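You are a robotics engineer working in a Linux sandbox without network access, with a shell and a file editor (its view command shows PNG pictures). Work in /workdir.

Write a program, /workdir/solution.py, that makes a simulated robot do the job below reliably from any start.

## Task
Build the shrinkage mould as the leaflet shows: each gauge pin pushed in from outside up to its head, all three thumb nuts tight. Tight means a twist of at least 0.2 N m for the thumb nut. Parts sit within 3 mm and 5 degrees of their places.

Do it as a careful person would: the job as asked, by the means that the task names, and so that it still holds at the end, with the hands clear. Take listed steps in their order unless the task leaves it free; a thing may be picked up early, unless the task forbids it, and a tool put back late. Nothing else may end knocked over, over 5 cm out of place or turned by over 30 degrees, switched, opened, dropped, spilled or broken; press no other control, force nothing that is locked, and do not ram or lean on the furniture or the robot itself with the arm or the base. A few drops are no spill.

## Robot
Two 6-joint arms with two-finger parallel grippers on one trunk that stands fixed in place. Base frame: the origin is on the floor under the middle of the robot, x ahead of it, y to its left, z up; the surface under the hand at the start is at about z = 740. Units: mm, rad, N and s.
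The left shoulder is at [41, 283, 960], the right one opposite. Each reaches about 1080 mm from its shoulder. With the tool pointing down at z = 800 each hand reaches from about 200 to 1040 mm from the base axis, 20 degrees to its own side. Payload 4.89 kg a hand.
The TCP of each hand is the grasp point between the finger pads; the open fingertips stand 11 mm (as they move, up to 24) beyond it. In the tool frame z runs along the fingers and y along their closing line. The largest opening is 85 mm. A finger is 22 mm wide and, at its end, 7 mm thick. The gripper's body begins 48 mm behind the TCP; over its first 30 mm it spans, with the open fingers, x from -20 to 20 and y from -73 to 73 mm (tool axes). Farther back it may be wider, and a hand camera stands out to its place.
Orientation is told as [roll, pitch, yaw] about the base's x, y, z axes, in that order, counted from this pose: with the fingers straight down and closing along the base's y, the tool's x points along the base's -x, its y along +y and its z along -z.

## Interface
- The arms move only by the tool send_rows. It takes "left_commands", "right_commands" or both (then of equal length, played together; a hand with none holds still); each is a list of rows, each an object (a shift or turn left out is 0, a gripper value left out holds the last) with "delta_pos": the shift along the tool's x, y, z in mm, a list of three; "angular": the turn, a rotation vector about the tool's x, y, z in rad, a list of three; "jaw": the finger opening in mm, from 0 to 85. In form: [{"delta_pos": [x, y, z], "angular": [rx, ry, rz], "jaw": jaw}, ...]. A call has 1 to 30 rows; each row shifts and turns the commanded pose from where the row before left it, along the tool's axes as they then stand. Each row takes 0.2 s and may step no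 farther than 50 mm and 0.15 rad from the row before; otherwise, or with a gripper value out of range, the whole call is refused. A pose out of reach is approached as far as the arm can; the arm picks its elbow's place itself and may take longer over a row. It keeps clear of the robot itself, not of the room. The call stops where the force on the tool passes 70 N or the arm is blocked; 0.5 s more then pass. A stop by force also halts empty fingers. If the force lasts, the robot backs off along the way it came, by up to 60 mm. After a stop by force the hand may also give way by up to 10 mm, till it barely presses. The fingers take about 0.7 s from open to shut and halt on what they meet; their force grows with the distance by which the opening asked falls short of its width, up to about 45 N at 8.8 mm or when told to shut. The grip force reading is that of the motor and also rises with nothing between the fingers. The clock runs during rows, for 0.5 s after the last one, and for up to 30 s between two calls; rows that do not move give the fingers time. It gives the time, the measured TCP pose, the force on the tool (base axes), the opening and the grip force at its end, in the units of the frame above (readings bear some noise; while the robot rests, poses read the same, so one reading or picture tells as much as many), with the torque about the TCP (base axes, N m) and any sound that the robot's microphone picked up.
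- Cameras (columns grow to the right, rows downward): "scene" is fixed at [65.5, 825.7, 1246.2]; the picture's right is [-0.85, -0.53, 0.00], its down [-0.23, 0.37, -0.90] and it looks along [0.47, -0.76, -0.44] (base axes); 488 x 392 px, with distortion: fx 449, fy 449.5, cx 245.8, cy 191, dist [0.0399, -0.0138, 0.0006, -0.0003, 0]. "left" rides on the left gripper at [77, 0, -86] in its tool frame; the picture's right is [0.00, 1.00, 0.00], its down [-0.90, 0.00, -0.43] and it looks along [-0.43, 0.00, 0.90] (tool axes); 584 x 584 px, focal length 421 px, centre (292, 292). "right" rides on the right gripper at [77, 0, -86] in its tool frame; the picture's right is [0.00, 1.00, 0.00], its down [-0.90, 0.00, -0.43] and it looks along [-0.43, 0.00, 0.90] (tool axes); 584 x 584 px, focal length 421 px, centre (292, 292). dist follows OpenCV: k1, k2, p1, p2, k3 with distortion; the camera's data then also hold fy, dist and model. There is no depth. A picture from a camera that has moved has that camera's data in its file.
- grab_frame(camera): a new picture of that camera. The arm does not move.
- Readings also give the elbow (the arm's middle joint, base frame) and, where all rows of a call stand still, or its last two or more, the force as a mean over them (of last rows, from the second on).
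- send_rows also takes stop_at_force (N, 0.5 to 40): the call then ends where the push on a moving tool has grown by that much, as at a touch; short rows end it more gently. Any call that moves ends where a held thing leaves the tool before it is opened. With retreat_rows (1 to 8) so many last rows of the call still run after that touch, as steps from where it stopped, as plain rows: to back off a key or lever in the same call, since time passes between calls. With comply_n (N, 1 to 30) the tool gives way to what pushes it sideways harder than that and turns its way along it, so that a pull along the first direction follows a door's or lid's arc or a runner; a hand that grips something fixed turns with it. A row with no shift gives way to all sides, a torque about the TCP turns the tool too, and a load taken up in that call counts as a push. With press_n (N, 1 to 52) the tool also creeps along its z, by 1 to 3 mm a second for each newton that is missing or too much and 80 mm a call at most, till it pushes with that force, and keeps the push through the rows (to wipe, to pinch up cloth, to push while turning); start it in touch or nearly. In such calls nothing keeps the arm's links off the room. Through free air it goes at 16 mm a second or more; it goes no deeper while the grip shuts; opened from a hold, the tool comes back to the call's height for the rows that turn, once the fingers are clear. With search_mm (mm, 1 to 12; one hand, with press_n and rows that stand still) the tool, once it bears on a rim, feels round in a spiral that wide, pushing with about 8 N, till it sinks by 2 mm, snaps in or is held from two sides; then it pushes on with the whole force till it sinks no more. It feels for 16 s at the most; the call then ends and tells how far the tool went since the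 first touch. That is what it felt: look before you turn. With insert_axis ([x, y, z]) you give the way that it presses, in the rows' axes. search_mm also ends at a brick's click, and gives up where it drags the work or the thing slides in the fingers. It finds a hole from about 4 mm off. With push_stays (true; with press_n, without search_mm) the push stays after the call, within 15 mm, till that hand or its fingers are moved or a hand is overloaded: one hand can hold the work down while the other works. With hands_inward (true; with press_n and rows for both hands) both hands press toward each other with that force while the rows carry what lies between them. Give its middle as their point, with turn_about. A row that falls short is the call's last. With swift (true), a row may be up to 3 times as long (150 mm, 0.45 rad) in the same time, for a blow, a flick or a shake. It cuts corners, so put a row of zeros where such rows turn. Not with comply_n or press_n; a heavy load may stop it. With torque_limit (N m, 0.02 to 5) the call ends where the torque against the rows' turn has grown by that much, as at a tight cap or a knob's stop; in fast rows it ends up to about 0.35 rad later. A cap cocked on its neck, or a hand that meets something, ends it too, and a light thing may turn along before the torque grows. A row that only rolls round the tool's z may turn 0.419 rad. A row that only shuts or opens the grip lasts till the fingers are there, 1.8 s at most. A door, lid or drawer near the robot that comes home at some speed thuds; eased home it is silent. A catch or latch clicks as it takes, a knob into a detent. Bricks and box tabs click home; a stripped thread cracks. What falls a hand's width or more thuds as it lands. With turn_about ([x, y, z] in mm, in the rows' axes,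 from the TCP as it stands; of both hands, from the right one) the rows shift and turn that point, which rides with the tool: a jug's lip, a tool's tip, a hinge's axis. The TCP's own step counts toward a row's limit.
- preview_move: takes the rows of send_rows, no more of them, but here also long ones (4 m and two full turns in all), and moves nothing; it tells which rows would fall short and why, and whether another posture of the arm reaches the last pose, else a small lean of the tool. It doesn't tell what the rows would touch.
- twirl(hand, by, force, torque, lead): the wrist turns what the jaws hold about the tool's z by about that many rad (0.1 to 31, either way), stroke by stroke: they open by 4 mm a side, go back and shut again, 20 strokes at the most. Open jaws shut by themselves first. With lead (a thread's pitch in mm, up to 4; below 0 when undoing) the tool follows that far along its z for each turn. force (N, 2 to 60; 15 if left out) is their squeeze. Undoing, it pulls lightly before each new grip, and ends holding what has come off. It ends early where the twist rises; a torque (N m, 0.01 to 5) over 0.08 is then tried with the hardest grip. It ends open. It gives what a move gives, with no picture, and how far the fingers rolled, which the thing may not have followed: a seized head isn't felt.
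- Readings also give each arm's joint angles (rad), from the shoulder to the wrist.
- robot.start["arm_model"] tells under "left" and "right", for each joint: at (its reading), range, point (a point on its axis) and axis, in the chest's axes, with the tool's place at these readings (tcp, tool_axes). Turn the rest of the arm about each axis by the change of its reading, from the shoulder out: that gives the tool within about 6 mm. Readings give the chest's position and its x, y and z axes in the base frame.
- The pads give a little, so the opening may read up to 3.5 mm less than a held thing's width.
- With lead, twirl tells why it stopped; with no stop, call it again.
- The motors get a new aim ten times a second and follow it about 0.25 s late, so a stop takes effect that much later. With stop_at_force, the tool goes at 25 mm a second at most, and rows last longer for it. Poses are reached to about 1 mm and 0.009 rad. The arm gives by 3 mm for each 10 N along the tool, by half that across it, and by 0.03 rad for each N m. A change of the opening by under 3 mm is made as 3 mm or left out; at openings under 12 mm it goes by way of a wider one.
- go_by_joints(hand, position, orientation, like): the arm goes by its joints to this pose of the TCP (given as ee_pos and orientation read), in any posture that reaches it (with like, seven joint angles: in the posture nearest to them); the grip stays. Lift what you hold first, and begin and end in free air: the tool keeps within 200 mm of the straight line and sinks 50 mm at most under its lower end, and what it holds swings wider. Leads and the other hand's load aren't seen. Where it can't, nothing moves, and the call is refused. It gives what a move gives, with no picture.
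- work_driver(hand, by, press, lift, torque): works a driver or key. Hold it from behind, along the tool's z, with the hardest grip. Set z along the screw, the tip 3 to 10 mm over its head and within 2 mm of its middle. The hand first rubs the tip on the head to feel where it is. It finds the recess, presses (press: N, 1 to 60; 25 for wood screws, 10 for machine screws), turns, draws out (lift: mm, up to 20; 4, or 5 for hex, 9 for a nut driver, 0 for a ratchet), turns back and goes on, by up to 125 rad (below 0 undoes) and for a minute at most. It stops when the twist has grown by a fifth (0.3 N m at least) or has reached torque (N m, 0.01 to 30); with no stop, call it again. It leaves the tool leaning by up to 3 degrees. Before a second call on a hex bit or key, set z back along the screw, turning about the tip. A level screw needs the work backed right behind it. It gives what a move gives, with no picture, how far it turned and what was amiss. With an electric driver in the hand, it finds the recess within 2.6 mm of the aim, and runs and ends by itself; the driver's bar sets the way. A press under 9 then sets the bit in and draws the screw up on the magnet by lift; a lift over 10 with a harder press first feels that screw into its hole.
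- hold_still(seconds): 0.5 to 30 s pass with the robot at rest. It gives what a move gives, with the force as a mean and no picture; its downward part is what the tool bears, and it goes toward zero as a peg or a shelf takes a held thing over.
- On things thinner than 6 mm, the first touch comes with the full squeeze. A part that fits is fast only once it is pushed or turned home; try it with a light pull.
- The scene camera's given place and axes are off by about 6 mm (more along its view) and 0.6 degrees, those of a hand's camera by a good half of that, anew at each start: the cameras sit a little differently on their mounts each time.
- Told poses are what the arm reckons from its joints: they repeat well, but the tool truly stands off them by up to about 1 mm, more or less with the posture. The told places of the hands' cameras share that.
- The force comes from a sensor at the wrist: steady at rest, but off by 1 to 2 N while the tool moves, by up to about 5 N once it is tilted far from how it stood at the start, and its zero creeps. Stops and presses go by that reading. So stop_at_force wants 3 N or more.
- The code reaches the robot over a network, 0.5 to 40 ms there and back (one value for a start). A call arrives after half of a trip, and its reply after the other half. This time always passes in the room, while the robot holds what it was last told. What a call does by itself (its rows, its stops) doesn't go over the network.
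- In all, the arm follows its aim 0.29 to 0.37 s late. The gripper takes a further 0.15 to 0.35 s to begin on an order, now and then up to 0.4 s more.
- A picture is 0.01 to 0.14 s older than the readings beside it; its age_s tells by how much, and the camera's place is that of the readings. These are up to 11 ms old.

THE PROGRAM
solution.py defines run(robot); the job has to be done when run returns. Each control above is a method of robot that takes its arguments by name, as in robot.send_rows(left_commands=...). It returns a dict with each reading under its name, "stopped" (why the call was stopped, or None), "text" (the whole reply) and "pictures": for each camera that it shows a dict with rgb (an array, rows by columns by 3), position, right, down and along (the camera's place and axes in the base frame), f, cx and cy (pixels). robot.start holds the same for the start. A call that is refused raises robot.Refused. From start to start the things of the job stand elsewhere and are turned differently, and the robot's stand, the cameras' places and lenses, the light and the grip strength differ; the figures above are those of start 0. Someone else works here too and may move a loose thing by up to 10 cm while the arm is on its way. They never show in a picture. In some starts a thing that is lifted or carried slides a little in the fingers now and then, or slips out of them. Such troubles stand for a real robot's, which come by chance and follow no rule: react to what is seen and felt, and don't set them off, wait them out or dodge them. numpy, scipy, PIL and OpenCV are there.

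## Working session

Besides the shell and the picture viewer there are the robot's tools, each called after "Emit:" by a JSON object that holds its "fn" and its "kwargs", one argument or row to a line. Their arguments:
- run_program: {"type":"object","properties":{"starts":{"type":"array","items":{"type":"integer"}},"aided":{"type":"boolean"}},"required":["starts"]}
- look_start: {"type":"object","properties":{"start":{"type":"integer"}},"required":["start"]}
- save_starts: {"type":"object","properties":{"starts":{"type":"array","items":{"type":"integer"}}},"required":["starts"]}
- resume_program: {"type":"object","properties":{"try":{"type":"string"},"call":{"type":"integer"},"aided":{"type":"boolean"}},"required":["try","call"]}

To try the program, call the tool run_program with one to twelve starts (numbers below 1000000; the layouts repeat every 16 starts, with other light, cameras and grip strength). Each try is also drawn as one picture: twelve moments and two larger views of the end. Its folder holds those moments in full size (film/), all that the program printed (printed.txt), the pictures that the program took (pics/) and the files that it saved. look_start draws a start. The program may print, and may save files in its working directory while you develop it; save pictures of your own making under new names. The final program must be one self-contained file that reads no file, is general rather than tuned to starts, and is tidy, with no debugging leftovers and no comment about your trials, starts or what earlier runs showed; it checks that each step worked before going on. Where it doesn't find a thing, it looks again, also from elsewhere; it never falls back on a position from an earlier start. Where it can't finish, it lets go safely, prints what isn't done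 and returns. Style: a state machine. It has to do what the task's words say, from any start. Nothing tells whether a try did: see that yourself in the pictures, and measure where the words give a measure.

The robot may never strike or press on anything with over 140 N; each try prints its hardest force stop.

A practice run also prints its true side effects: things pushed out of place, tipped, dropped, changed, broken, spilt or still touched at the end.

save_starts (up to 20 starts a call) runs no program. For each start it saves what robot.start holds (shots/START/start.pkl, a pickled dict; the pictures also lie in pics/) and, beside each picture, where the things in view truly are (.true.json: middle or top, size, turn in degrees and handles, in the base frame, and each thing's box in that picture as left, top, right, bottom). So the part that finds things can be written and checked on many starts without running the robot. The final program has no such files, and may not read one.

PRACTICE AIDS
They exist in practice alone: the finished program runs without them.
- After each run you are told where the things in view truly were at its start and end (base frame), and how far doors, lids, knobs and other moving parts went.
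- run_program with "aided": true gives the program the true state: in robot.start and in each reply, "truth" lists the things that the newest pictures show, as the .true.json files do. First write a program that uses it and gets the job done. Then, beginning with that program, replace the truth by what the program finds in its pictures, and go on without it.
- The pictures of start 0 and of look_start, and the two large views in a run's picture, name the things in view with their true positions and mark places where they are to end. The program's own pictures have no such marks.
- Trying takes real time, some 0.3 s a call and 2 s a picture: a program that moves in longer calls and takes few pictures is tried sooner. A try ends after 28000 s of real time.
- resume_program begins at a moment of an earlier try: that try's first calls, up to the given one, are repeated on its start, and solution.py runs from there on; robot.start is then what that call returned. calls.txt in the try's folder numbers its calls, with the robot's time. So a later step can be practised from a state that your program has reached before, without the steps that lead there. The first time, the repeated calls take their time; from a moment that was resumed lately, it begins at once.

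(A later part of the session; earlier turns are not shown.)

```bash
cd /workdir; cat src/60_arms.py; cat src/00_head.py
```

```text
# --------------------------------------------------------------------------- the arms

UPPER_ARM, FOREARM, WRIST_ASIDE, WRIST_AHEAD, WRIST_TO_TCP, LINK_RADIUS = 425.0, 392.0, 134.0, 100.0, 242.0, 58.0
ROW_SHIFT, ROW_TURN, MOST_ROWS, OPEN, SHUT, RELEASE_SLACK = 48.0, 0.14, 30, 85, 1.2, 8.0
READINGS = ("ee_pos", "orientation", "ft_force", "moment", "width")

# Styles of grip: good enough to fit a part, good enough to move it, a grab that may turn it, and a mere push.
SOUND, FAIR, ROUGH, PUSH = "sound", "fair", "rough", "push"


class Trouble(Exception):
    """A step did not work."""


def cross(a, b):
    return np.array([a[1] * b[2] - a[2] * b[1], a[2] * b[0] - a[0] * b[2], a[0] * b[1] - a[1] * b[0]])


class Arm:
    """An arm's postures, with the elbow up. The right arm is worked out as the left one's mirror image."""

    def __init__(self, side, start):
        model = start["arm_model"][side]
        self.flip = np.array([1.0, 1.0 if side == "left" else -1.0, 1.0])
        self.root = np.array(start["chest position"]) + model["point"][0]
        self.low, self.high = (np.array(model["range"])[[0, 1, 3, 4, 5, 6]] + (0.12, -0.12)).T
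        self.low[2], self.low[4], self.high[4] = 0.28, 0.4, np.pi - 0.4

    def wrist(self, place, along):
        """The first joint's angle, the wrist's middle, and the axes of the last joint but two and but one."""
        middle = (place - WRIST_TO_TCP * along - self.root) * self.flip
        reach = max(math.hypot(middle[0], middle[1]), WRIST_ASIDE + 1)
        angle = -math.atan2(middle[1], middle[0]) - math.asin(WRIST_ASIDE / reach)
        out = np.array([math.sin(angle), math.cos(angle), 0])
        return angle, middle, out, unit(cross(along * self.flip, out))

    def posture(self, T):
        """The joint angles for a pose of the tool, and points along the links."""
        x, z = T[:3, 0] * self.flip, T[:3, 2] * self.flip
        first, middle, out, axis = self.wrist(T[:3, 3], T[:3, 2])
        ahead = cross(out, UP)
        knuckle = middle - WRIST_AHEAD * axis + WRIST_ASIDE * out
        a, h = knuckle @ ahead, knuckle[2]
        bend = math.acos(np.clip((a * a + h * h - UPPER_ARM ** 2 - FOREARM ** 2) / (2 * UPPER_ARM * FOREARM), -1, 1))
        lift = math.atan2(a, h) - math.atan2(FOREARM * math.sin(bend), UPPER_ARM + FOREARM * math.cos(bend))
        joints = np.array([first, lift, bend, lift + bend - math.atan2(-axis[2], axis @ ahead),
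                           math.acos(np.clip(-z @ out, -1, 1)), math.atan2(x @ cross(z, axis), -x @ axis)])
        elbow = UPPER_ARM * (math.sin(lift) * ahead + math.cos(lift) * UP)
        links = [middle, middle - WRIST_AHEAD * axis, knuckle - 60 * out, *np.linspace(knuckle, elbow, 5)]
        return joints, np.array(links) * self.flip + self.root

    def reaches(self, T):
        joints = self.posture(T)[0]
        return bool((joints > self.low).all() and (joints < self.high).all()) and joints[2] < 2.55

    def spun(self, place, along, spin):
        """The tool's pose at this place and direction, with the last joint at this angle."""
        axis = self.wrist(place, along)[3]
        x = (cross(along * self.flip, axis) * math.sin(spin) - axis * math.cos(spin)) * self.flip
        return pose(place, np.column_stack([x, cross(along, x), along]))

    def way(self, A, B):
        """Poses along the straight way from A to B, easing in and out, with the last joint kept in its range."""
        spins = [self.posture(T)[0][5] for T in (A, B)]
        lean = turn_of(swing(A[:3, 2], B[:3, 2]))
        turning = np.linalg.norm(lean) + abs(spins[1] - spins[0]) + apart(A, B) / 900
        count = int(math.ceil(1.5 * max(apart(A, B) / ROW_SHIFT, turning / ROW_TURN))) + 1
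        shares = [t - 0.08 * math.sin(2 * np.pi * t) for t in np.arange(1, count) / count]
        return [self.spun(A[:3, 3] + s * (B - A)[:3, 3], turn(lean * s) @ A[:3, 2], spins[0] + s * (spins[1] - spins[0]))
                for s in shares] + [B]


class Hand:
    """One hand: its readings, its camera, what it holds, and the calls that move it."""

    def __init__(self, robot, side):
        self.robot, self.side = robot, side
        self.arm, self.camera = Arm(side, robot.start), Camera()
        self.load, self.gripping, self.bias = None, False, np.zeros(3)
        self.note(robot.start)
        self.aim = self.pose

    def note(self, reply):
        place, angles, force, moment, self.width = (reply[f"{self.side}_{name}"] for name in READINGS)
        self.pose = pose(place + self.bias, Rotation.from_euler("xyz", angles).as_matrix() @ TOOL_DOWN)
        self.force, self.moment, self.clock = np.array(force), np.array(moment), reply["clock"]
        self.grasp = reply[f"{self.side}_grasp_force"]  #DBG

    def allow_for(self, offset):
        """From now on, corrects this arm's told places by an offset."""
        self.camera.offset, self.bias = self.camera.offset + offset, self.bias + offset
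        self.aim = shifted(self.aim, offset)

    def send(self, rows, **options):
        """Sends rows, and takes the hand's aim from the readings. Gives why it stopped, if it did."""
        rows = dbg_rows(self, rows, options)  #DBG
        reply = self.robot.send_rows(**{f"{self.side}_commands": rows}, **options)
        self.note(reply)
        self.aim = self.pose
        if reply["stopped"] or "press_n" in options: dbg('   call', options, reply["stopped"], self.force, self.width)  #DBG
        if self.load and ("left the tool" in (reply["stopped"] or "") or self.width < SHUT):
            raise Trouble(f"the {self.load.kind} slipped out of the fingers")
        return reply["stopped"]

    def rows(self, poses, step):
        """Rows that lead through the poses, each with the pose that it ends at."""
        rows, A = [], self.aim
        for B in poses:
            spin = turn_of(A[:3, :3].T @ B[:3, :3])
            count = max(1, int(math.ceil(max(apart(A, B) / step, np.linalg.norm(spin) / ROW_TURN) - 1e-6)))
            shift = (B - A)[:3, 3] / count
            for _ in range(count):
                row = {"delta_pos": (shift @ A[:3, :3]).tolist(), "angular": (spin / count).tolist()}
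                A = pose(A[:3, 3] + shift, A[:3, :3] @ turn(spin / count))
                rows.append((row, A))
        return rows

    def follow(self, poses, step=ROW_SHIFT, jaw=None, **options):
        """Moves through the poses. Gives why it stopped early, if it did."""
        rows = self.rows(poses, step)
        if jaw is not None:
            rows[0][0]["jaw"] = float(jaw)
        while rows:
            batch, rows = rows[:MOST_ROWS], rows[MOST_ROWS:]
            stopped = self.send([row for row, _ in batch], **options)
            if stopped:
                return stopped
            self.keep_aim(batch[-1][1])
            if apart(self.pose, batch[-1][1]) > 12:
                return "the arm fell short"
        return None

    def keep_aim(self, aim):
        """Goes on from the pose that was asked for, if the readings differ from it by no more than their noise."""
        if apart(aim, self.pose) < 1.2 and turned(aim, self.pose) < 0.5:
            self.aim = aim

    def move(self, poses, step=ROW_SHIFT, jaw=None):
        stopped = self.follow(poses, step, jaw)
        if stopped:
            raise Trouble(f"the {self.side} hand was stopped: {stopped}")

    def feel(self, T, force, step):
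        """Moves straight toward a pose until the tool meets something. Tells whether it did."""
        return bool(self.follow([T], step, stop_at_force=force))

    def press(self, force, **options):
        self.send([{}] * 6, press_n=force, **options)

    def set_jaw(self, opening):
        aim = self.aim
        if not self.send([{"jaw": float(opening)}, {}]):
            self.aim = aim

    def take(self, thing, grip):
        """Shuts the fingers on a thing, and checks that they stand as wide as it is."""
        tool = self.aim
        self.set_jaw(0)
        dbg('   width', self.width, self.force, self.pose[:3, 3] - tool[:3, 3])  #DBG
        least, most = (0, grip.opening) if grip.style == ROUGH else (grip.width - 4, grip.width + 2.5)
        if not max(least, SHUT) < self.width < most:
            self.set_jaw(grip.opening)
            raise Trouble(f"the fingers did not shut on the {thing.kind}")
        self.load, self.gripping = Thing(thing.kind, inverse(tool) @ thing.T), True

    def release(self, slack):
        """Opens the fingers a little, if they are shut on anything."""
        self.load = None
        if self.gripping:
            self.gripping = False
            self.set_jaw(min(self.width + slack, OPEN))

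    def confirm_load(self):
        """Forgets the held part if the fingers have shut on nothing."""
        load, self.load = self.load, None
        if load:
            self.set_jaw(0)
            self.load = load if self.width > SHUT else None

    def set_down_here(self):
        """Lowers the held part until it touches something, and lets it go."""
        lowest = carry(self.aim, self.outline())[:, 2].min()
        self.feel(shifted(self.aim, UP * (BENCH - 3 - lowest)), 4, 5)
        self.release(8)

    def turn_nut(self, poses, opening, twist):
        """One stroke through the poses, which ends open. Tells whether the nut stood up to this twist, in N m."""
        free = self.moment[2]
        self.set_jaw(opening)
        self.gripping = True
        if abs(self.width - NUT_WIDTH) > 3:
            raise Trouble("the fingers did not shut on the nut's head")
        f0, m0 = self.force, self.moment[2]  #DBG
        stopped = self.follow(poses[1:], torque_limit=twist + float(np.clip(free - self.moment[2], 0, 0.15)))
        if not stopped:
            self.aim = poses[-1]
        dbg('   stroke %d %.2f' % (len(poses), twist), bool(stopped), f0, self.force, '%.2f %.2f %.2f' % (free, m0, self.moment[2]), self.grasp)  #DBG
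        self.release(RELEASE_SLACK)
        return "torque" in (stopped or "")

    def picture(self):
        return self.robot.grab_frame(camera=self.side)["pictures"][self.side]

    def look(self):
        """A new view. Its camera's place tells the tool's pose more finely than the readings do."""
        view = View(self.picture(), self.camera, self.width)
        self.bias += 0.4 * (view.tool - self.pose)[:3, 3]
        self.aim = self.pose = view.tool
        return view

    def outline(self, jaw=None):
        """Points on the hand and on what it holds, in the tool's frame."""
        points = gripper_skin(round(max(self.width, jaw or 0)))
        return points if self.load is None else np.vstack([points, carry(self.load.T, self.load.shape.skin)])
"""Builds the shrinkage mould: walls, end blocks, gauge pins, top frame, thumb nuts."""

import collections
import functools
import itertools
import math

import cv2
import numpy as np
from scipy.optimize import least_squares
from scipy.spatial import cKDTree
from scipy.spatial.transform import Rotation

LOOKS = ("any", "brass", "hole", "dark")
```

```bash
cd /workdir; cat src/70_planning.py
```

```text
# --------------------------------------------------------------------------- planning grips and ways

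Grip = collections.namedtuple("Grip", "cost held width opening style")
Goal = collections.namedtuple("Goal", "cost T slot in_air", defaults=(None, False))
Move = collections.namedtuple("Move", "cost hand thing grip goal")
Choices = collections.namedtuple("Choices", "along depth lean slack")

# For each kind, each choice with its cost: where along the part the pads take it, how far past that place
# the fingertips reach, how far the tool leans, and how much wider than the part the fingers open first.
GRIP_CHOICES = {
    "wall": Choices({0: 0, 12: 1.5, -12: 1.5, 24: 4, -24: 4, 40: 9, -40: 9}, {7: 0, 2.5: 0.5, -4: 1.5, -12: 6},
                    {0: 0, 15: 3, -15: 3, 30: 6, -30: 6}, {16: 0, 9: 0.7, 5: 2}),
    "block": Choices({0: 0, 6: 2, -6: 2}, {6: 0, 0: 0.5, -3: 1.5, -10: 3},
                     {0: 0, 15: 3, -15: 3, 30: 5, -30: 5, 45: 5.5, -45: 5.5}, {16: 0, 9: 0.7, 5: 2}),
    "pin": Choices({-6.5: 0, -5: 0.5, -9: 1.5, 0: 2, 6: 3, -13: 5}, {5.2: 0, 3.5: 2, 2: 5},
                   {0: 0, 15: 3, -15: 3, 35: 4, -35: 4}, {14: 0, 8: 0.7, 4.5: 2}),
    "nut": Choices({0: 0, -3: 1, 3: 1, -7: 3}, {11: 0, 6: 0.5, 4.5: 0.8, 2.5: 2.5},
                   {0: 0, 30: 1, -30: 1, 38: 1, -38: 1, 45: 1, -45: 1, 20: 2, -20: 2}, {16: 0, 9: 0.7, 5: 2}),
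    "frame": Choices({0: 0, 15: 2, -15: 2}, {-7: 0}, {0: 0, 15: 3, -15: 3, 30: 6, -30: 6}, {16: 0, 9: 1}),
}
STANDING_NUT_LEANS, LAYING_LEANS = {0: 0, 9: 3, -9: 3, 17: 3.8, -17: 3.8}, {45: 5, -45: 5, 58: 6, -58: 6}
FAR_ENDS = {"pin": (31.0, 5.6), "nut": (27.5, 20.6)}  # where, and how thick, one that stands on its head is taken
RESTS = {"wall": pose((0, 0, 20)), "block": pose((0, 0, 20)), "pin": pose((-10, 0, 7.5)), "frame": pose(),
         "nut": pose((0, 0, 30), about(Y_AXIS, 90))}
LEAST_GAP, AMPLE_GAP, PUSH_GAP, FINGER_ROOM, SHARED_GRIP = 0.8, 4.0, 3.0, 14.0, 24.0


def tool_pose(place, yaw=0, pitch=0, roll=0):
    return pose(place, about(UP, yaw) @ about(Y_AXIS, pitch) @ about(X_AXIS, roll) @ TOOL_DOWN)


def closings_for(thing):
    """The lines along which the fingers may shut on a thing: direction, middle, width and cost."""
    origin, half = np.zeros(3), thing.shape.solids[0].half
    if thing.kind == "frame":
        lines = [(Y_AXIS, origin, 55.0, 0), (Y_AXIS, 25 * Y_AXIS, 4.8, 6), (Y_AXIS, -25 * Y_AXIS, 4.8, 6)]
    elif thing.kind in BOXES:
        lines = [(axis, origin, 2 * h, 0) for axis, h in zip(np.eye(3), half) if 2 * h < OPEN]
    else:
        spokes = [about(X_AXIS, roll) @ Y_AXIS for roll in range(0, 180, 20)]
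        along, width = FAR_ENDS[thing.kind] if thing.T[2, 0] > 0.9 else (0.0, 2 * half[0])
        lines = [(y, along * X_AXIS, width, 12 * abs(y @ thing.T[2, :3])) for y in spokes]
        lines += [(X_AXIS, 16.5 * X_AXIS, 48.0, 7)] if thing.kind == "pin" else []
    return [(sign * y, *rest) for y, *rest in lines for sign in (1, -1) if abs(y @ thing.T[2, :3]) < 0.75]


def grips_for(thing):
    """The ways to take a thing as it lies, the handiest first."""
    choices, down, grips = GRIP_CHOICES[thing.kind], -thing.T[2, :3], []
    standing_nut = thing.kind == "nut" and down[0] > 0.9
    if is_upright_round(thing):
        choices = choices._replace(along={0: 0}, lean=STANDING_NUT_LEANS if standing_nut else LAYING_LEANS)
    for y, middle, width, line_cost in closings_for(thing):
        lengthwise = X_AXIS if abs(y[0]) < 0.5 else Y_AXIS
        straight = max((s * a for a in (lengthwise, cross(y, lengthwise)) for s in (1, -1)), key=lambda a: a @ down)
        height = np.abs(straight) @ thing.shape.solids[0].half if thing.kind in BOXES else np.inf
        depths = [(depth, cost) for depth, cost in choices.depth.items() if depth + height > 5]
        for lean, lean_cost in choices.lean.items():
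            z = about(y, lean) @ straight
            axes = np.column_stack([cross(y, z), y, z])
            for (along, a), (depth, b) in itertools.product(choices.along.items(), depths):
                held = inverse(pose(middle + along * lengthwise + (depth - fingertip(width)) * z, axes))
                cost = line_cost + lean_cost + a + b
                style = SOUND if cost < 5 and (thing.kind != "nut" or standing_nut) else FAIR
                grips += [Grip(cost + c, held, width, width + slack, style) for slack, c in choices.slack.items()]
    return sorted(grips, key=lambda grip: grip.cost)


def rough_grips_for(thing):
    """Grabs at a thing from straight above, whichever way it lies."""
    points, grips = carry(thing.T, thing.shape.skin) - thing.place, []
    depths = [depth for depth in (14, 9, 5, 2, -4, -11) if 6 - points[:, 2].max() < depth < 3 - points[:, 2].min()]
    step, least = (15, 40) if thing.kind == "wall" else (4, 15)
    for tool in (tool_pose(thing.place, heading(thing.T) + yaw) for yaw in np.arange(0, 360, 7.5)):
        span = points @ tool[:3, 1]
        width, middle = min(np.ptp(span), least), (span.max() + span.min()) / 2
        for aside, depth, slack in itertools.product(range(-2, 3), depths, (10, 4)) if np.ptp(span) < 62 else ():
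            held = inverse(tool @ pose((step * aside, middle, depth - fingertip(width)))) @ thing.T
            cost = 12 + np.ptp(span) / 15 + 2 * abs(aside) + (14 - depth) / 3 + (10 - slack) / 6
            grips.append(Grip(cost, held, width, np.ptp(span) + slack, ROUGH))
    return sorted(grips, key=lambda grip: grip.cost)


def pushes_for(thing, way):
    """The poses from which the shut fingers can push a thing along a level line through its middle."""
    own, heights = bodies_of([thing]), carry(thing.T, thing.shape.skin)[:, 2]
    for rise, spin in itertools.product((2.5, 6, 12, 22), (0, 180, 90, 270)):
        if rise < np.ptp(heights) - 4:
            place = np.r_[thing.place[:2], heights.min() + rise + fingertip(0)]
            tool = tool_pose(place, math.degrees(math.atan2(way[1], way[0])) + spin)
            while (gap := own.clearance(carry(tool, gripper_skin(0)), PUSH_GAP)) < PUSH_GAP:
                tool = shifted(tool, -way * (PUSH_GAP + 0.5 - gap))
            yield Grip(rise / 5 + spin % 180 / 90, inverse(tool) @ thing.T, 0.0, 0.0, PUSH)


def way_in(tool):
    """The steepest line along which the open fingers can be brought round a thing, pointing up."""
    return unit(UP - tool[2, 1] * tool[:3, 1])


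def lifted(T, points, level):
    """The pose, raised as far as it takes to bring all these points of it above a level."""
    return shifted(T, UP * max(0.0, level - carry(T, points)[:, 2].min()))


def entry_of(kind, goal):
    """The pose from which a part goes straight to its goal, if not from above."""
    return goal.T @ pose((-ENTRY["pin"] - 6, 0, 0)) if kind == "pin" and goal.slot else goal.T


def rolled_for(grip, T):
    """A lying round part's pose, rolled about its axis so that the tool that holds it points down."""
    roll = math.atan2(-T[2, 2], -T[2, 1]) - math.atan2(grip.held[2, 2], grip.held[2, 1])
    return T @ pose(axes=turn(roll * X_AXIS))


def plan_move(bench, hands, things):
    """The best next move for any of these things: into its slot or, failing that, toward a handier pose."""
    for plan in (Planner.into_slot, Planner.onto_its_foot, Planner.into_other_hand, Planner.into_the_open,
                 Planner.grabbed_out, Planner.pushed_free):
        best = None
        for thing in things:
            if plan is Planner.into_slot or not bench.started_slot(thing):
                best = plan(Planner(bench, thing), hands, thing, best.cost if best else np.inf) or best
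        if best:
            return best
    return None


def plan_room(bench, hands, strays):
    """A move that takes a fitted wall out again, where a fallen one lies too close to it to be taken."""
    for slot in [slot for slot in bench.fitted if slot[0] == "wall" and strays and bench.next_kind() == "wall"]:
        T = bench.slot_pose(slot)
        if bodies_of(strays).clearance(carry(T, SHAPES["wall"].skin), FINGER_ROOM) < FINGER_ROOM:
            wall = bench.unfit(slot, T)
            move = plan_move(bench, hands, [wall])
            if move and move.grip.style in (SOUND, FAIR):
                return move
            bench.forget(wall)
            bench.fit(slot)
    return None


class Planner:
    """Chooses hands, grips and ways that are within reach and clear of what is on the bench."""

    def __init__(self, bench, without=None):
        self.bench, self.without = bench, without
        self.bodies, self.ceiling = bench.bodies(without), bench.ceiling()

    # ----- what a pose costs

    def gap(self, hand, T, points, limit):
        """The least distance from these points of the hand, or from its arm, to anything."""
        arm = self.bodies.clearance(hand.arm.posture(T)[1], LINK_RADIUS + limit) - LINK_RADIUS
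        return min(arm, self.bodies.clearance(carry(T, points), limit))

    def strain(self, hand, thing, grip, T, openings):
        """The cost of holding a thing in this pose and of hovering over that, or None where the hand can't."""
        tool = T @ inverse(grip.held)
        lowest = min(tool[2, 3] - 27, (thing.shape.skin @ T[2, :3]).min() + T[2, 3])
        above = shifted(tool, UP * max(0.0, self.ceiling - lowest))
        if tool[2, 2] > -0.3 or not hand.arm.reaches(above):
            return None
        gap = AMPLE_GAP
        for opening in openings:
            points = carry(tool, gripper_skin(round(opening)))
            least = self.bodies.clearance(points, AMPLE_GAP)
            if least < LEAST_GAP:
                return None
            if least < gap:
                gap = min(gap, 2 * least, self.bodies.clearance(points + 3 * UP, AMPLE_GAP))
        points, poses = gripper_skin(round(openings[0])), (shifted(tool, z * way_in(tool)) for z in (10, 28))
        if not hand.arm.reaches(tool) or any(self.gap(hand, T, points, 1) < 0.5 for T in poses):
            return None
        _, _, bend, _, _, spin = hand.arm.posture(above)[0]
        awkward = 6 * max(0.7 - bend, bend - 2.15, 0) + 3 * max(abs(spin) - 2.5, 0) + 0.1 * abs(spin)
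        return AMPLE_GAP - gap + awkward + 4 * (1 + tool[2, 2]) ** 2

    def taking(self, hand, thing, grip):
        """The cost of taking a thing so, or None. A grip like one that has failed costs more, and isn't tried thrice."""
        tool = thing.T @ inverse(grip.held)
        failures = sum(apart(tool, T) < 9 and np.abs((tool * T)[:3, 1:3].sum(0)).min() > 0.95 for T in self.bench.failed)
        strain = self.strain(hand, thing, grip, thing.T, (grip.opening, grip.width)) if failures < 2 else None
        if strain is None:
            return None
        return strain + 3 * failures + turned(hand.aim, tool) / 200 + apart(hand.aim, tool) / 600

    def putting(self, hand, thing, grip, goal):
        poses = (goal.T, entry_of("pin", goal)) if goal.slot and thing.kind == "pin" else (goal.T,)
        strains = [self.strain(hand, thing, grip, T, (grip.width + RELEASE_SLACK,)) for T in poses]
        return None if None in strains else max(strains)

    def best_goal(self, hand, thing, grip, goals):
        """The cheapest of the goals for a thing in this grip, or None."""
        best = None
        for goal in goals:
            if best and goal.cost >= best.cost - 0.3:
                break
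            if thing.kind in ROUND and abs(goal.T[2, 0]) < 0.5 and grip.style != ROUGH:
                goal = goal._replace(T=rolled_for(grip, goal.T))
            cost = self.putting(hand, thing, grip, goal) if goal.T[2, :3] @ grip.held[2, :3] < -0.3 else None
            if cost is not None and (best is None or goal.cost + cost < best.cost):
                if hand.load is None or self.route(hand, goal.T @ inverse(grip.held)):
                    best = goal._replace(cost=goal.cost + cost)
        return best

    def best_move(self, hands, thing, goals, bound, grips):
        """The cheapest way to take a thing and bring it to one of the goals, if that costs less than the bound."""
        best, goal_of = None, {}
        for grip in grips if goals else ():
            if grip.cost >= bound - 2.0:
                break
            for hand in hands:
                key = hand.side, grip.held.tobytes()
                taking = self.taking(hand, thing, grip) if goal_of.get(key, True) else None
                if taking is not None and grip.cost + taking < bound:
                    if key not in goal_of:
                        goal_of[key] = self.best_goal(hand, thing, grip, goals)
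                    if goal_of[key] and grip.cost + taking + goal_of[key].cost < bound:
                        bound = grip.cost + taking + goal_of[key].cost
                        best = Move(bound, hand, thing, grip, goal_of[key])
        return best

    def best_push(self, hands, thing, way, goal, bound):
        """The cheapest way to push a thing straight to a goal, if that costs less than the bound."""
        best = None
        for grip, hand in itertools.product(pushes_for(thing, way), hands) if goal.cost < bound else ():
            taking, start = self.taking(hand, thing, grip), thing.T @ inverse(grip.held)
            if taking is not None and grip.cost + taking + goal.cost < bound:
                poses = [shifted(start, by * way) for by in np.linspace(0, apart(thing.T, goal.T) + PUSH_GAP, 12)]
                if all(hand.arm.reaches(T) and self.gap(hand, T, gripper_skin(0), 1) > 0.5 for T in poses):
                    bound = grip.cost + taking + goal.cost
                    best = Move(bound, hand, thing, grip, goal)
        return best

    # ----- where a part may go

    def slot_goals(self, thing):
        """All the poses in which a part is right in a free slot that no stray part lies at."""
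        strays = bodies_of([t for t in self.bench.loose if t is not self.without and self.bench.lies_on_base(t)])
        started, goals = self.bench.started_slot(thing), []
        ways = HALF_TURNS if thing.kind in BOXES else [pose()]
        if thing.kind == "nut":
            ways = [pose(axes=about(X_AXIS, roll)) for roll in range(0, 360, 30)]
        for slot in [started] if started else self.bench.free_slots(thing.kind):
            T = self.bench.slot_pose(slot)
            points = np.vstack([carry(shifted(T, rise * UP), thing.shape.skin) for rise in (0, 30)])
            if strays is None or strays.clearance(points, FINGER_ROOM) >= FINGER_ROOM:
                goals += [Goal(apart(T, thing.T) / 200 * (thing.kind != "wall"), T @ way, slot) for way in ways]
        return sorted(goals, key=lambda goal: goal.cost)

    def rest_goals(self, thing, rest, toward, room):
        """Poses for a thing at the roomy spots of the bench that lie most on its way to a place."""
        others, grid, spots = bodies_of(self.bench.things(self.without)), self.bench.spots, []
        free = others.distances(grid + 12 * UP).min(0)
        detour = sum(np.linalg.norm(grid - place, axis=1) for place in (thing.place, toward, toward))
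        for index in np.argsort(0.7 * detour - 4 * np.minimum(free, 110)):
            if free[index] > room + 15 and all(np.linalg.norm(grid[index] - spot) > 70 for spot in spots):
                spots.append(grid[index])
                poses = [level_pose(*grid[index], yaw) @ rest for yaw in range(0, 360, 30)]
                yield [Goal(0.3 * len(spots), T) for T in poses if others.clearance(carry(T, thing.shape.skin), room) >= room]

    def foot_goals(self, hands, thing):
        """Places where a thing can be put down the right way up, and from where it can go on into a slot."""
        goals = []
        for here in self.rest_goals(thing, RESTS[thing.kind], self.bench.base[:3, 3], 25):
            there = Thing(thing.kind, here[0].T) if here else None
            if there and self.into_slot(hands, there, 11):
                goals += here
            if len(goals) >= 30:
                break
        flipped = [goal._replace(T=goal.T @ HALF_TURNS[2]) for goal in goals if thing.kind in BOXES]
        return sorted(goals + flipped, key=lambda goal: goal.cost)

    def open_goals(self, thing, axes=None):
        """Places between the arms, with room all round, where a thing can be laid down or else lowered as it is."""
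        if axes is None:
            axes = about(Y_AXIS, 6 * (thing.kind == "nut")) if thing.kind in ROUND else levelled(thing.T)[:3, :3]
        rest = pose(-UP * (thing.shape.skin @ axes[2]).min(), axes)
        spots = itertools.islice(filter(None, self.rest_goals(thing, rest, self.meeting(), 30)), 8)
        return [goal for here in spots for goal in here if apart(goal.T, thing.T) > 60]

    def meeting(self):
        """A place over the bench that both hands reach well."""
        return np.array([np.clip(self.bench.spots[:, 0].mean(), 560, 680), 0, self.ceiling + 55])

    # ----- the kinds of move

    def into_slot(self, hands, thing, bound):
        goals = self.slot_goals(thing)
        if thing.kind == "pin" and self.bench.started_slot(thing):
            return self.best_push(hands, thing, goals[0].T[:3, 0], goals[0], bound) if goals else None
        if thing.kind == "pin" and abs(thing.T[2, 0]) > 1e-6:
            return None
        return self.best_move(hands, thing, goals, bound, [grip for grip in grips_for(thing) if grip.style == SOUND])

    def onto_its_foot(self, hands, thing, bound):
        return self.best_move(hands, thing, self.foot_goals(hands, thing), bound, grips_for(thing))

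    def into_other_hand(self, hands, thing, bound):
        """A wall that lies flat is taken across its height and held out, half turned up, for the other hand."""
        best = None
        for grip in grips_for(thing) if thing.kind == "wall" else ():
            if grip.width > 20 and abs(grip.held[2, 1]) > 0.999 and abs(abs(grip.held[0, 3]) - SHARED_GRIP) < 1:
                for hand in hands:
                    goal = Goal(0.0, tool_pose(self.meeting(), roll=-45 * hand.arm.flip[1]) @ grip.held, in_air=True)
                    best = self.best_move([hand], thing, [goal], best.cost if best else bound, [grip]) or best
        return best

    def into_the_open(self, hands, thing, bound):
        return self.best_move(hands, thing, self.open_goals(thing), bound, grips_for(thing))

    def grabbed_out(self, hands, thing, bound):
        return self.best_move(hands, thing, self.open_goals(thing, thing.T[:3, :3]), bound, rough_grips_for(thing))

    def pushed_free(self, hands, thing, bound):
        """A thing that the fingers can't get round is pushed to where they have more room."""
        points, best = carry(thing.T, thing.shape.skin) + 2.5 * UP, None
        tall = self.bodies.high[:, 2] > points[:, 2].min() + 2
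        tips = np.array([carry(thing.T @ inverse(grip.held), (0, side * (grip.opening / 2 + 6), fingertip(grip.width)))
                         for grip in rough_grips_for(thing) for side in (-1, 1)]).reshape(-1, 3)
        level_axis = thing.T[:3, np.abs(thing.T[2, :2]).argmin() if abs(thing.T[2, 0]) > 0.5 else 0]
        for way in (about(UP, yaw) @ unit(level_axis * (1, 1, 0)) for yaw in range(0, 360, 30)):
            shifts = itertools.takewhile(lambda by: self.bodies.clearance(points + by, 1) > -1.5,
                                         np.arange(5, 115, 5)[:, None] * way)
            for by in list(shifts)[3::3]:
                room = self.bodies.distances(tips + by, tall).min(0, initial=18).reshape(-1, 2).min(1).max(initial=0)
                if np.linalg.norm((self.bench.spots - thing.place - by)[:, :2], axis=1).min() < 60:
                    goal = Goal(1.5 * (18 - room) + np.linalg.norm(by) / 25, shifted(thing.T, by))
                    best = self.best_push(hands, thing, way, goal, best.cost if best else bound) or best
        return best

    def taking_over(self, hand, giver):
        """The grip with which a hand takes a wall out of the other one."""
        wall = giver.pose @ giver.load.T
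        tool = tool_pose(wall[:3, 3], roll=-45 * hand.arm.flip[1])
        straight = np.rint(tool[:3, :3].T @ wall[:3, :3])
        aside = SHARED_GRIP * np.sign(giver.load.T[0, 3])
        return Grip(0.0, pose((-aside, 0, fingertip(10) - 7), straight), 10.0, 30.0, SOUND)

    def onward(self, hands, hand, grip, slots):
        """The best move for the part that a hand holds: into a slot if it may, or else down onto the bench."""
        thing, grip = Thing(hand.load.kind, hand.pose @ hand.load.T), grip._replace(held=hand.load.T)
        for goals in (lambda: self.slot_goals(thing) if slots else [], lambda: self.foot_goals(hands, thing),
                      lambda: self.open_goals(thing)):
            goal = self.best_goal(hand, thing, grip, goals())
            if goal:
                return Move(goal.cost, hand, thing, grip, goal)
        return None

    # ----- the way there

    def round_the_cells(self, hand, A, B):
        """Stations between two poses that keep a small part from being carried over the mould, the best first."""
        if hand.load is None or hand.load.kind not in SMALL:
            return []
        to_base, level = inverse(self.bench.base), UP * max(B[2, 3] - A[2, 3], 0)
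        a, b = (carry(to_base @ T, hand.load.T[:3, 3]) for T in (A, B))
        corners = [np.array([x, y, a[2]]) for x in (-130, 130) for y in (-135, 135)]

        def cost(via):
            points = np.vstack([np.linspace(p, q, 20) for p, q in itertools.pairwise([a, *via, b])])
            over = (np.abs(points[1:, :2]) < 100).all(1)
            return np.linalg.norm(np.diff(points, axis=0), axis=1) @ (1 + 8 * over) + 60 * len(via)

        ways = sorted((via for count in range(3) for via in itertools.permutations(corners, count)), key=cost)
        return [[shifted(A, self.bench.base[:3, :3] @ (corner - a) + level) for corner in via]
                for via in itertools.takewhile(len, ways[:3])]

    def route(self, hand, B, jaw=None):
        """Poses that lead the hand up, across and down to B, or None."""
        points = np.vstack([hand.outline(jaw), gripper_skin(20)[::4]])
        A, (start, end) = hand.aim, (lifted(T, points, self.ceiling) for T in (hand.aim, B))
        if not (hand.arm.reaches(B) and hand.arm.reaches(end)):
            return None
        needed = min(self.gap(hand, T, points, 10) for T in (start, end)) - 1
        drawn_in = [[shifted(T, (-min(pull, max(T[0, 3] - 450, 0)), 0, rise)) for T in (start, end)]
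                    for pull, rise in ((0, 35), (70, 20), (-70, 30), (150, 20), (260, 40), (150, 200))]
        for detour in self.round_the_cells(hand, start, end) + [[]] + drawn_in:
            stations = [start, *detour, end]
            across = [T for a, b in itertools.pairwise(stations) for T in hand.arm.way(a, b)]
            if all(hand.arm.reaches(T) for T in across) and all(self.gap(hand, T, points, 10) > needed for T in across):
                return ([start] if apart(A, start) > 1 else []) + across + ([B] if apart(end, B) > 0 else [])
        return None
```

```bash
cd /workdir; for s in 48 51 55 56 57 58 59; do echo "== $s"; grep -n "FORCED\|TROUBLE\|^[a-z_]*: \|CRASH\|^clock\|Not done\|built" runs/014_start$s/log.txt | grep -v TROUBLE | cut -d: -f2- | uniq -c | tr -s ' ' | cut -c1-80 | tr '\n' ';' | cut -c1-1500; echo; done; tail -5 runs/014_start48/calls.txt | cut -c1-200; ls -la --time-style=full-iso runs/014_start48/log.txt runs/014_start48/d038_search.jpg runs/014_start48/film.png runs/014_start55/log.txt
```

```text
== 48
 1 FORCED DROP wall 25 False; 1 carry: the wall slipped out of the fingers; 1 FORCED DROP wall 6 False; 1 carry: the wall slipped out of the fingers; 1 inspect: the wall is not where it was; 1 FORCED DROP block 26 False; 1 carry: the block slipped out of the fingers; 1 choose: no block can be taken;

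== 51
 1 FORCED DROP wall 3 False; 1 carry: the wall slipped out of the fingers; 1 FORCED DROP wall 24 False; 1 carry: the wall slipped out of the fingers; 1 pick: the wall slipped out of the fingers; 1 FORCED DROP block 1 False; 1 carry: the block slipped out of the fingers; 1 FORCED DROP block 2 False; 1 carry: the block slipped out of the fingers; 1 FORCED DROP pin 5 False; 1 carry: the pin slipped out of the fingers; 1 start_pin: the pin has slid in the fingers; 1 FORCED DROP pin 10 False; 1 carry: the pin slipped out of the fingers; 1 inspect: the pin is not where it was; 1 choose: no pin can be taken; 1 inspect: the pin is not where it was; 8 choose: no pin can be taken; 1 inspect: the pin is not where it was; 2 choose: no pin can be taken; 1 inspect: the pin is not where it was; 3 choose: no pin can be taken; 1 Not done: 1 x pin, 1 x frame, 3 x nut; 1 clock 3617 cpu 407;

== 55
 1 FORCED DROP wall 6 False; 1 carry: the wall slipped out of the fingers; 1 FORCED DROP wall 19 False; 1 carry: the wall slipped out of the fingers; 1 FORCED DROP block 7 False; 1 carry: the block slipped out of the fingers; 1 FORCED DROP block 14 False; 1 carry: the block slipped out of the fingers; 20 choose: no block can be taken; 1 Not done: 1 x block, 6 x pin, 1 x frame, 3 x nut; 1 clock 3419 cpu 1199;

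== 56
 1 FORCED DROP wall 18 False; 1 carry: the wall slipped out of the fingers; 1 FORCED DROP wall 15 False; 1 carry: the wall slipped out of the fingers; 1 FORCED DROP pin 11 False; 1 carry: the pin slipped out of the fingers; 1 FORCED DROP pin 16 False; 1 carry: the pin slipped out of the fingers; 1 carry: the pin has slid in the fingers; 1 pick: the fingers did not shut on the pin; 1 pick: the pin slipped out of the fingers; 1 FORCED DROP frame 20 False; 1 carry: the frame slipped out of the fingers; 19 choose: no frame can be taken; 1 Not done: 1 x frame, 3 x nut; 1 clock 2432 cpu 610;

== 57
 1 FORCED DROP wall 3 True; 1 pick: the wall slipped out of the fingers; 1 FORCED DROP wall 3 True; 1 pick: the wall slipped out of the fingers; 1 FORCED DROP block 3 True; 1 pick: the block slipped out of the fingers; 1 FORCED DROP block 12 False; 1 carry: the block slipped out of the fingers; 1 inspect: the block is not where it was; 1 FORCED DROP pin 10 False; 1 carry: the pin slipped out of the fingers; 4 pick: the fingers met something on their way to the pin; 1 FORCED DROP pin 0 False; 1 carry: the pin slipped out of the fingers; 1 pick: the fingers met something on their way to the pin; 18 choose: no pin can be taken; 1 Not done: 1 x pin, 1 x frame, 3 x nut; 1 clock 3675 cpu 367;

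== 58
 1 FORCED DROP wall 17 False; 1 carry: the wall slipped out of the fingers; 1 FORCED DROP wall 4 True; 1 pick: the wall slipped out of the fingers; 1 FORCED DROP block 19 False; 1 carry: the block slipped out of the fingers; 1 pick: the fingers did not shut on the pin; 1 FORCED DROP pin 2 False; 1 carry: the pin slipped out of the fingers; 1 FORCED DROP pin 11 False; 1 carry: the pin slipped out of the fingers; 5 choose: no pin can be taken; 1 pick: the fingers did not shut on the pin; 1 inspect: the pin can't be taken; 6 choose: no pin can be taken; 1 FORCED DROP frame 4 True; 1 pick: the frame slipped out of the fingers; 1 FORCED DROP nut 8 False; 1 carry: the nut slipped out of the fingers; 1 FORCED DROP nut 3 False; 1 carry: the nut slipped out of the fingers; 1 The mould is built.; 1 clock 3355 cpu 587;

== 59
 1 FORCED DROP wall 0 False; 1 carry: the wall slipped out of the fingers; 1 FORCED DROP wall 4 False; 1 carry: the wall slipped out of the fingers; 1 FORCED DROP block 0 True; 1 pick: the block slipped out of the fingers; 1 FORCED DROP block 0 False; 1 carry: the block slipped out of the fingers; 2 pick: the fingers did not shut on the pin; 1 FORCED DROP pin 2 False; 1 carry: the pin slipped out of the fingers; 1 FORCED DROP pin 4 True; 1 pick: the pin slipped out of the fingers; 10 choose: no pin can be taken; 1 inspect: the pin is not where it was; 8 choose: no pin can be taken; 1 Not done: 1 x pin, 1 x frame, 3 x nut; 1 clock 3392 cpu 354;

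401 837.8 s grab_frame
402 839.9 s send_rows
403 839.9 s grab_frame
404 842.1 s send_rows
405 842.1 s grab_frame
-rw-r--r-- 1 agent agent  549475 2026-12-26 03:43:10.074847957 +0000 runs/014_start48/d038_search.jpg
-rw-r--r-- 1 agent agent 1241268 1970-01-01 00:00:00.000000000 +0000 runs/014_start48/film.png
-rw-r--r-- 1 agent agent   20175 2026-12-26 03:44:02.286847957 +0000 runs/014_start48/log.txt
-rw-r--r-- 1 agent agent   87163 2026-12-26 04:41:03.141526412 +0000 runs/014_start55/log.txt
```

```bash
cd /workdir; free -m; cat /sys/fs/cgroup/memory.max /sys/fs/cgroup/memory.peak /sys/fs/cgroup/memory.events 2>/dev/null; grep -n "^def \|^class " src/50_finding.py src/30_views.py; sed -n '/^def find_fallen/,/^def /p' src/50_finding.py
```

```text
               total        used        free      shared  buff/cache   available
Mem:            3984         363        2850          13        1015        3621
Swap:              0           0           0
src/50_finding.py:8:class Plan:
src/50_finding.py:55:def facing(views, T, most=4):
src/50_finding.py:62:def distinct(things, gap, least):
src/50_finding.py:71:def inside(area, place):
src/50_finding.py:75:def dowel_spots(view):
src/50_finding.py:93:def find_dowel_pattern(views):
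src/50_finding.py:106:def calibrate(camera, views, base):
src/50_finding.py:135:def stud_side(views, base):
src/50_finding.py:142:def hole_depth(light, reach):
src/50_finding.py:150:def holes_show(views, thing, unseen=0.0):
src/50_finding.py:164:def has_flanks(view, ends, half):
src/50_finding.py:173:def small_holes(view, area, level):
src/50_finding.py:186:def find_standing(kind, views, area, blockers=None):
src/50_finding.py:215:def level_frame(T):
src/50_finding.py:220:def tilt_of(T):
src/50_finding.py:225:def refit(thing, views, blockers=None, reaches=(4, 3, 2, 2), tumbled=False):
src/50_finding.py:233:def with_holes_placed(thing, views):
src/50_finding.py:242:class StrayEdges:
src/50_finding.py:322:def find_fallen(kind, views, area, known):
src/50_finding.py:360:def brassy(view):
src/50_finding.py:364:def brass_spots(views, area):
src/50_finding.py:378:def across(view, points, axes):
src/50_finding.py:383:def mean_in_views(views, values_in):
src/50_finding.py:392:def axis_pose(place, axis):
src/50_finding.py:398:def directions(yaws, rises):
src/50_finding.py:403:def brass_match(views, shape, places, axes):
src/50_finding.py:418:def shaft_match(views, places, axes):
src/50_finding.py:435:def fit_nut(views, spot, blockers):
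src/50_finding.py:451:def fit_pin(views, spot, blockers):
src/50_finding.py:469:def find_brass(views, area, blockers=None):
src/50_finding.py:479:def greenest_pose(views, T):
src/50_finding.py:491:def find_frame(views, area):
src/50_finding.py:511:def dimness(view):
src/50_finding.py:516:def find_plates(kind, views, others):
src/50_finding.py:535:def find_leaflet(views):
src/30_views.py:5:def sample(image, uv):
src/30_views.py:14:class Camera:
src/30_views.py:30:class View:
src/30_views.py:100:def seek_edges(view, shape, T, reach, blockers):
src/30_views.py:142:def nudged(T, change, frame):
src/30_views.py:147:def fit_edges(views, shape, T, freedom, reaches=(5, 3, 2, 2), frame=np.eye(3), blockers=None):
def find_fallen(kind, views, area, known):
    """A wall or end block in any pose, found by the edges that the known things leave unexplained."""
    half, dice = SHAPES[kind].solids[0].half, np.random.default_rng(len(views))
    edges = [e for e in (StrayEdges(view, known, area) for view in views) if len(e.seeds) > 20]
    if not edges:
        return []

    def match(places, axes, blur):
        sums = np.zeros((2, len(places)))
        for stray in edges:
            shown = stray.view.within(stray.view.project(places), -half.max() / 2)
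            sums[:, shown] += stray.match(places[shown], axes[shown], half, blur)
        return sums[0] / (sums[1] + 200)

    starts = [e.guesses(half, 12000, dice) for e in edges]
    scores = np.concatenate([match(*start, 3.0) for start in starts])
    places, axes = (np.concatenate(column) for column in zip(*starts))
    for count, blur in ((600, 3.0), (400, 2.5), (250, 2.0), (150, 1.5), (100, 1.2), (100, 1.0)):
        best = np.argsort(-scores)[:count]
        spread = blur * dice.choice([0.3, 1.0], (count, 24, 1)) * (np.arange(24) > 0)[:, None]
        shifts = dice.normal(size=(count, 24, 3)) * spread * np.maximum(half / 25, 1)
        turns = dice.normal(size=(count, 24, 3)) * spread / np.linalg.norm(half * (1 - np.eye(3)), axis=1)
        places = (places[best, None] + shifts @ axes[best].transpose(0, 2, 1)).reshape(-1, 3)
        axes = np.repeat(axes[best], 24, 0) @ Rotation.from_rotvec(turns.reshape(-1, 3)).as_matrix()
        scores = match(places, axes, blur)
        best = scores.reshape(count, 24).argmax(1) + 24 * np.arange(count)
        places, axes, scores = places[best], axes[best], scores[best]
    blockers, things = bodies_of(known), []
    for thing in distinct([Thing(kind, pose(p, a), s) for p, a, s in zip(places, axes, scores)], 3, 0.15)[:12]:
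        near = facing(views, thing.T)
        fit = with_holes_placed(refit(thing, near, blockers, tumbled=True), near)
        points = carry(fit.T, fit.shape.skin)
        dbg('      fallen?', kind, '%.2f %.2f' % (thing.score, fit.score), fit.place, fit.T[2, :3], '%.1f' % min(blockers.clearance(points, 9), points[:, 2].min() - BENCH))  #DBG
        if -4 < min(blockers.clearance(points, 9), points[:, 2].min() - BENCH) < 4:
            things.append(fit)
    return distinct(things, 17, 0.52)


def brassy(view):
```

```bash
cd /workdir; sed -n 1,100p src/30_views.py; sed -n 242,321p src/50_finding.py; dmesg 2>/dev/null | tail -5
```

```text
# --------------------------------------------------------------------------- pictures

def sample(image, uv):
    """The image's values at an array of sub-pixel places."""
    flat = uv.reshape(-1, 2).astype(np.float32)
    grid = np.zeros((-(-len(flat) // 1024) * 1024, 2), np.float32)
    grid[:len(flat)] = flat
    values = cv2.remap(image, grid.reshape(-1, 1024, 2), None, cv2.INTER_LINEAR, borderMode=cv2.BORDER_REPLICATE)
    return values.reshape(len(grid), -1)[:len(flat)].reshape(uv.shape[:-1] + image.shape[2:])


class Camera:
    """What has been learnt about a hand's camera: its mount, the offset of its told places, its colour cast."""

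    def __init__(self):
        self.mount, self.offset, self.gains = np.eye(4), np.zeros(3), np.ones(3, np.float32)

    def balance(self, pictures):
        """Takes the commonest bright colour, the bench's, for grey."""
        pixels = np.vstack([p[:340:4, ::4].reshape(-1, 3) for p in pictures]).astype(np.float32)
        level = pixels.mean(1)
        pixels = pixels[(level > np.percentile(level, 40)) & (pixels.max(1) < 250)]
        warmth = pixels[:, 0] / (pixels[:, 2] + 1)
        bench = np.median(pixels[warmth > np.median(warmth)], axis=0)
        self.gains = bench.mean() / bench


class View:
    """One picture of a hand's camera, with the pose it was taken from."""

    def __init__(self, picture, camera, jaw):
        self.rgb, self.camera, self.jaw = picture["rgb"], camera, round(jaw)
        self.f, self.centre = picture["f"], np.array([picture["cx"], picture["cy"]]) - 0.5
        axes = np.column_stack([picture["right"], picture["down"], picture["along"]])
        self.told = pose(picture["position"] + camera.offset, Rotation.from_matrix(axes).as_matrix())
        self.tool = self.told @ inverse(CAMERA_IN_TOOL)
        self.fingers = Bodies([s.placed(self.tool) for s in finger_solids(self.jaw) + HAND_SOLIDS[:1]])

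    @property
    def T(self):
        return self.told @ self.camera.mount

    @property
    def eye(self):
        return self.T[:3, 3]

    def project(self, points):
        T = self.T
        q = (points - T[:3, 3]) @ T[:3, :3]
        return q[..., :2] / np.maximum(q[..., 2:], 1e-3) * self.f + self.centre

    def on_level(self, uv, z):
        """Where the sight lines of these pixels meet the level z."""
        rays = np.concatenate([(uv - self.centre) / self.f, np.ones(uv.shape[:-1] + (1,))], -1) @ self.T[:3, :3].T
        return self.eye + rays * ((z - self.eye[2]) / np.minimum(rays[..., 2:], -1e-3))

    def within(self, uv, border=2):
        return ((uv > border) & (uv < np.array(self.rgb.shape[1::-1]) - 1 - border)).all(-1)

    def colour(self):
        return cv2.GaussianBlur(self.rgb.astype(np.float32) * self.camera.gains, (0, 0), 0.7)

    def grey(self):
        return self.colour.mean(2)

    def light(self):
        return np.log(self.grey + 6)

    def brass(self):
        r, g, b = cv2.split(self.colour + 6)
        return np.log(np.minimum(r, (r + g) / 2) / b)

    def green(self):
        r, g, b = cv2.split(self.colour + 6)
        return np.log(g / np.maximum(r, (r + b) / 2))

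    def open(self):
        """1 where the picture shows the room and not the hand itself."""
        mask = np.ones(self.rgb.shape[:2], np.float32)
        to_camera = inverse(CAMERA_IN_TOOL @ self.camera.mount)
        for solid in finger_solids(self.jaw) + HAND_SOLIDS[:1]:
            q = carry(to_camera @ solid.T, np.array(list(itertools.product((-1, 1), repeat=3))) * (solid.half + 3))
            uv = q[:, :2] / np.maximum(q[:, 2:], 5) * self.f + self.centre
            cv2.fillConvexPoly(mask, cv2.convexHull(uv.astype(np.int32)), 0)
        mask[[0, -1]], mask[:, [0, -1]] = 0, 0
        return mask

    def sees(self, points):
        return sample(self.open, self.project(points)) > 0.99


def seek_edges(view, shape, T, reach, blockers):
class StrayEdges:
    """The edges in a view that no known thing accounts for, sorted by their direction."""

    DIRECTIONS = 12

    def __init__(self, view, known, area):
        self.view = view
        smooth = cv2.GaussianBlur(view.light, (0, 0), 0.8)
        gx, gy = (cv2.Sobel(smooth, cv2.CV_32F, 1 - k, k) / 8 for k in (0, 1))
        edges = cv2.Canny(*(np.int16(4000 * g) for g in (gx, gy)), 55, 110, L2gradient=True) > 0
        self.angle = np.arctan2(gx, -gy) % np.pi
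        rows, columns = np.nonzero(edges & (view.open > 0))
        uv = np.c_[columns, rows].astype(float)
        angle = self.angle[rows, columns]
        kept = ~self.explained(uv, angle, known)
        self.uv, angle = uv[kept], angle[kept]
        places = view.on_level(self.uv, BENCH + 20)
        self.seeds = np.flatnonzero(((places[:, :2] > area[::2]) & (places[:, :2] < area[1::2])).all(1))
        self.gaps = np.ones((self.DIRECTIONS,) + edges.shape, np.float32)
        for index in range(self.DIRECTIONS):
            alike = np.abs(np.sin(angle - index * np.pi / self.DIRECTIONS)) < 0.3
            blank = np.ones(edges.shape, np.uint8)
            blank[rows[kept][alike], columns[kept][alike]] = 0
            self.gaps[index] = cv2.distanceTransform(blank, cv2.DIST_L2, 3).clip(0, 99)
        self.gaps[:, view.open == 0] = np.nan

    def explained(self, uv, angle, known):
        view, everything = self.view, bodies_of(known)
        small = Bodies([s for t in known for s in t.solids() if t.kind in ("pin", "nut", "leaflet") or s.radii or not s.look])
        explained = small.hide(view.eye, view.on_level(uv, BENCH), 1.5)
        for thing in known:
            p, t, _, _ = thing.shape.outline(carry(inverse(thing.T), view.eye))
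            shown = ~everything.hide(view.eye, carry(thing.T, p), -0.5, 0.98)
            a, b = (view.project(carry(thing.T, p[shown] + k * t[shown])) for k in (-4.5, 4.5))
            bearing = np.arctan2(*(b - a).T[::-1])
            for direction in np.arange(4) * np.pi / 4:
                mask = np.zeros(view.open.shape, np.uint8)
                lines = np.stack([a, b], 1)[np.abs(np.sin(bearing - direction)) < 0.75]
                cv2.polylines(mask, list(np.int32(lines.clip(-999, 999))), False, 1, 4)
                explained |= (np.abs(np.sin(angle - direction)) < 0.39) & (mask[np.int32(uv[:, 1]), np.int32(uv[:, 0])] > 0)
        return explained

    def match(self, places, axes, half, blur):
        """For boxes in these poses: the weighted sum of the matches along their visible edges, and that of the weights."""
        view, shares = self.view, np.float32([0.12, 0.31, 0.5, 0.69, 0.88])[:, None]
        uv = np.float32(view.project(places[:, None] + (CORNERS * half) @ axes.transpose(0, 2, 1)))
        a, b = uv[:, BOX_EDGES[:, 0]], uv[:, BOX_EDGES[:, 1]]
        middles = (CORNERS[BOX_EDGES[:, 0]] + CORNERS[BOX_EDGES[:, 1]]) / 2
        eye = ((view.eye - places)[:, None] @ axes) / half
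        weight = (eye * middles > 1).any(2) * np.sqrt(np.linalg.norm(b - a, axis=2))
        direction = np.rint(np.arctan2(*(b - a).T[::-1]).T * (self.DIRECTIONS / np.pi)).astype(int) % self.DIRECTIONS
        at = np.rint(a[:, :, None] + shares * (b - a)[:, :, None]).clip(0, np.array(view.open.shape[::-1]) - 1).astype(int)
        gaps = self.gaps[direction[:, :, None], at[..., 1], at[..., 0]]
        scale = np.float32(blur * view.f / np.linalg.norm(places - view.eye, axis=1))[:, None, None]
        return np.stack([(np.nan_to_num(values).sum(2) * weight).sum(1)
                         for values in (1 / (1 + (gaps / scale) ** 2), 0.3 + 0.7 * ~np.isnan(gaps))])

    def guesses(self, half, count, dice):
        """Poses of a box, most of them lying on a face, in which one of its edges runs through a stray edge."""
        uv = self.uv[dice.choice(self.seeds, count)]
        angle = self.angle[np.int32(uv[:, 1]), np.int32(uv[:, 0])]
        faces = np.array([np.roll(np.eye(3), k, 0) for k in range(3 if half[0] < 50 else 2)])[dice.integers(0, 6, count) % (3 if half[0] < 50 else 2)]
        tilts = dice.normal(size=(count, 3)) * dice.choice([0.0, 0.0, 0.15, 0.5], (count, 1)) * np.minimum(2 * half.min() / np.roll(half, 1) + 0.15, 1)
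        axes = faces @ Rotation.from_rotvec(tilts).as_matrix()
        lengths = np.ptp(CORNERS[BOX_EDGES] * half, axis=1).sum(1)
        ends = (CORNERS[BOX_EDGES[dice.choice(12, count, p=lengths / lengths.sum())]] * half) @ axes.transpose(0, 2, 1)
        rest = BENCH + np.abs(axes[:, 2]) @ half + dice.choice([0, 0, 0, 8, PLATE, PLATE, DOWEL_TOP, 40, WALL_TOP], count)
        point = ends[:, 0] + dice.random((count, 1)) * (ends[:, 1] - ends[:, 0])
        level = (rest + point[:, 2])[:, None]
        seen = self.view.on_level(uv, level)
        way = self.view.on_level(uv + np.c_[np.cos(angle), np.sin(angle)], level) - seen
        yaw = np.arctan2(way[:, 1], way[:, 0]) - np.arctan2(*(ends[:, 1] - ends[:, 0]).T[1::-1]) + np.pi * dice.integers(0, 2, count)
        spin = Rotation.from_rotvec(yaw[:, None] * UP)
        return seen - spin.apply(point), spin.as_matrix() @ axes


CORNERS = np.array(list(itertools.product((-1.0, 1.0), repeat=3)))
BOX_EDGES = np.array([(i, j) for i, j in itertools.combinations(range(8), 2) if (CORNERS[i] != CORNERS[j]).sum() == 1])
```

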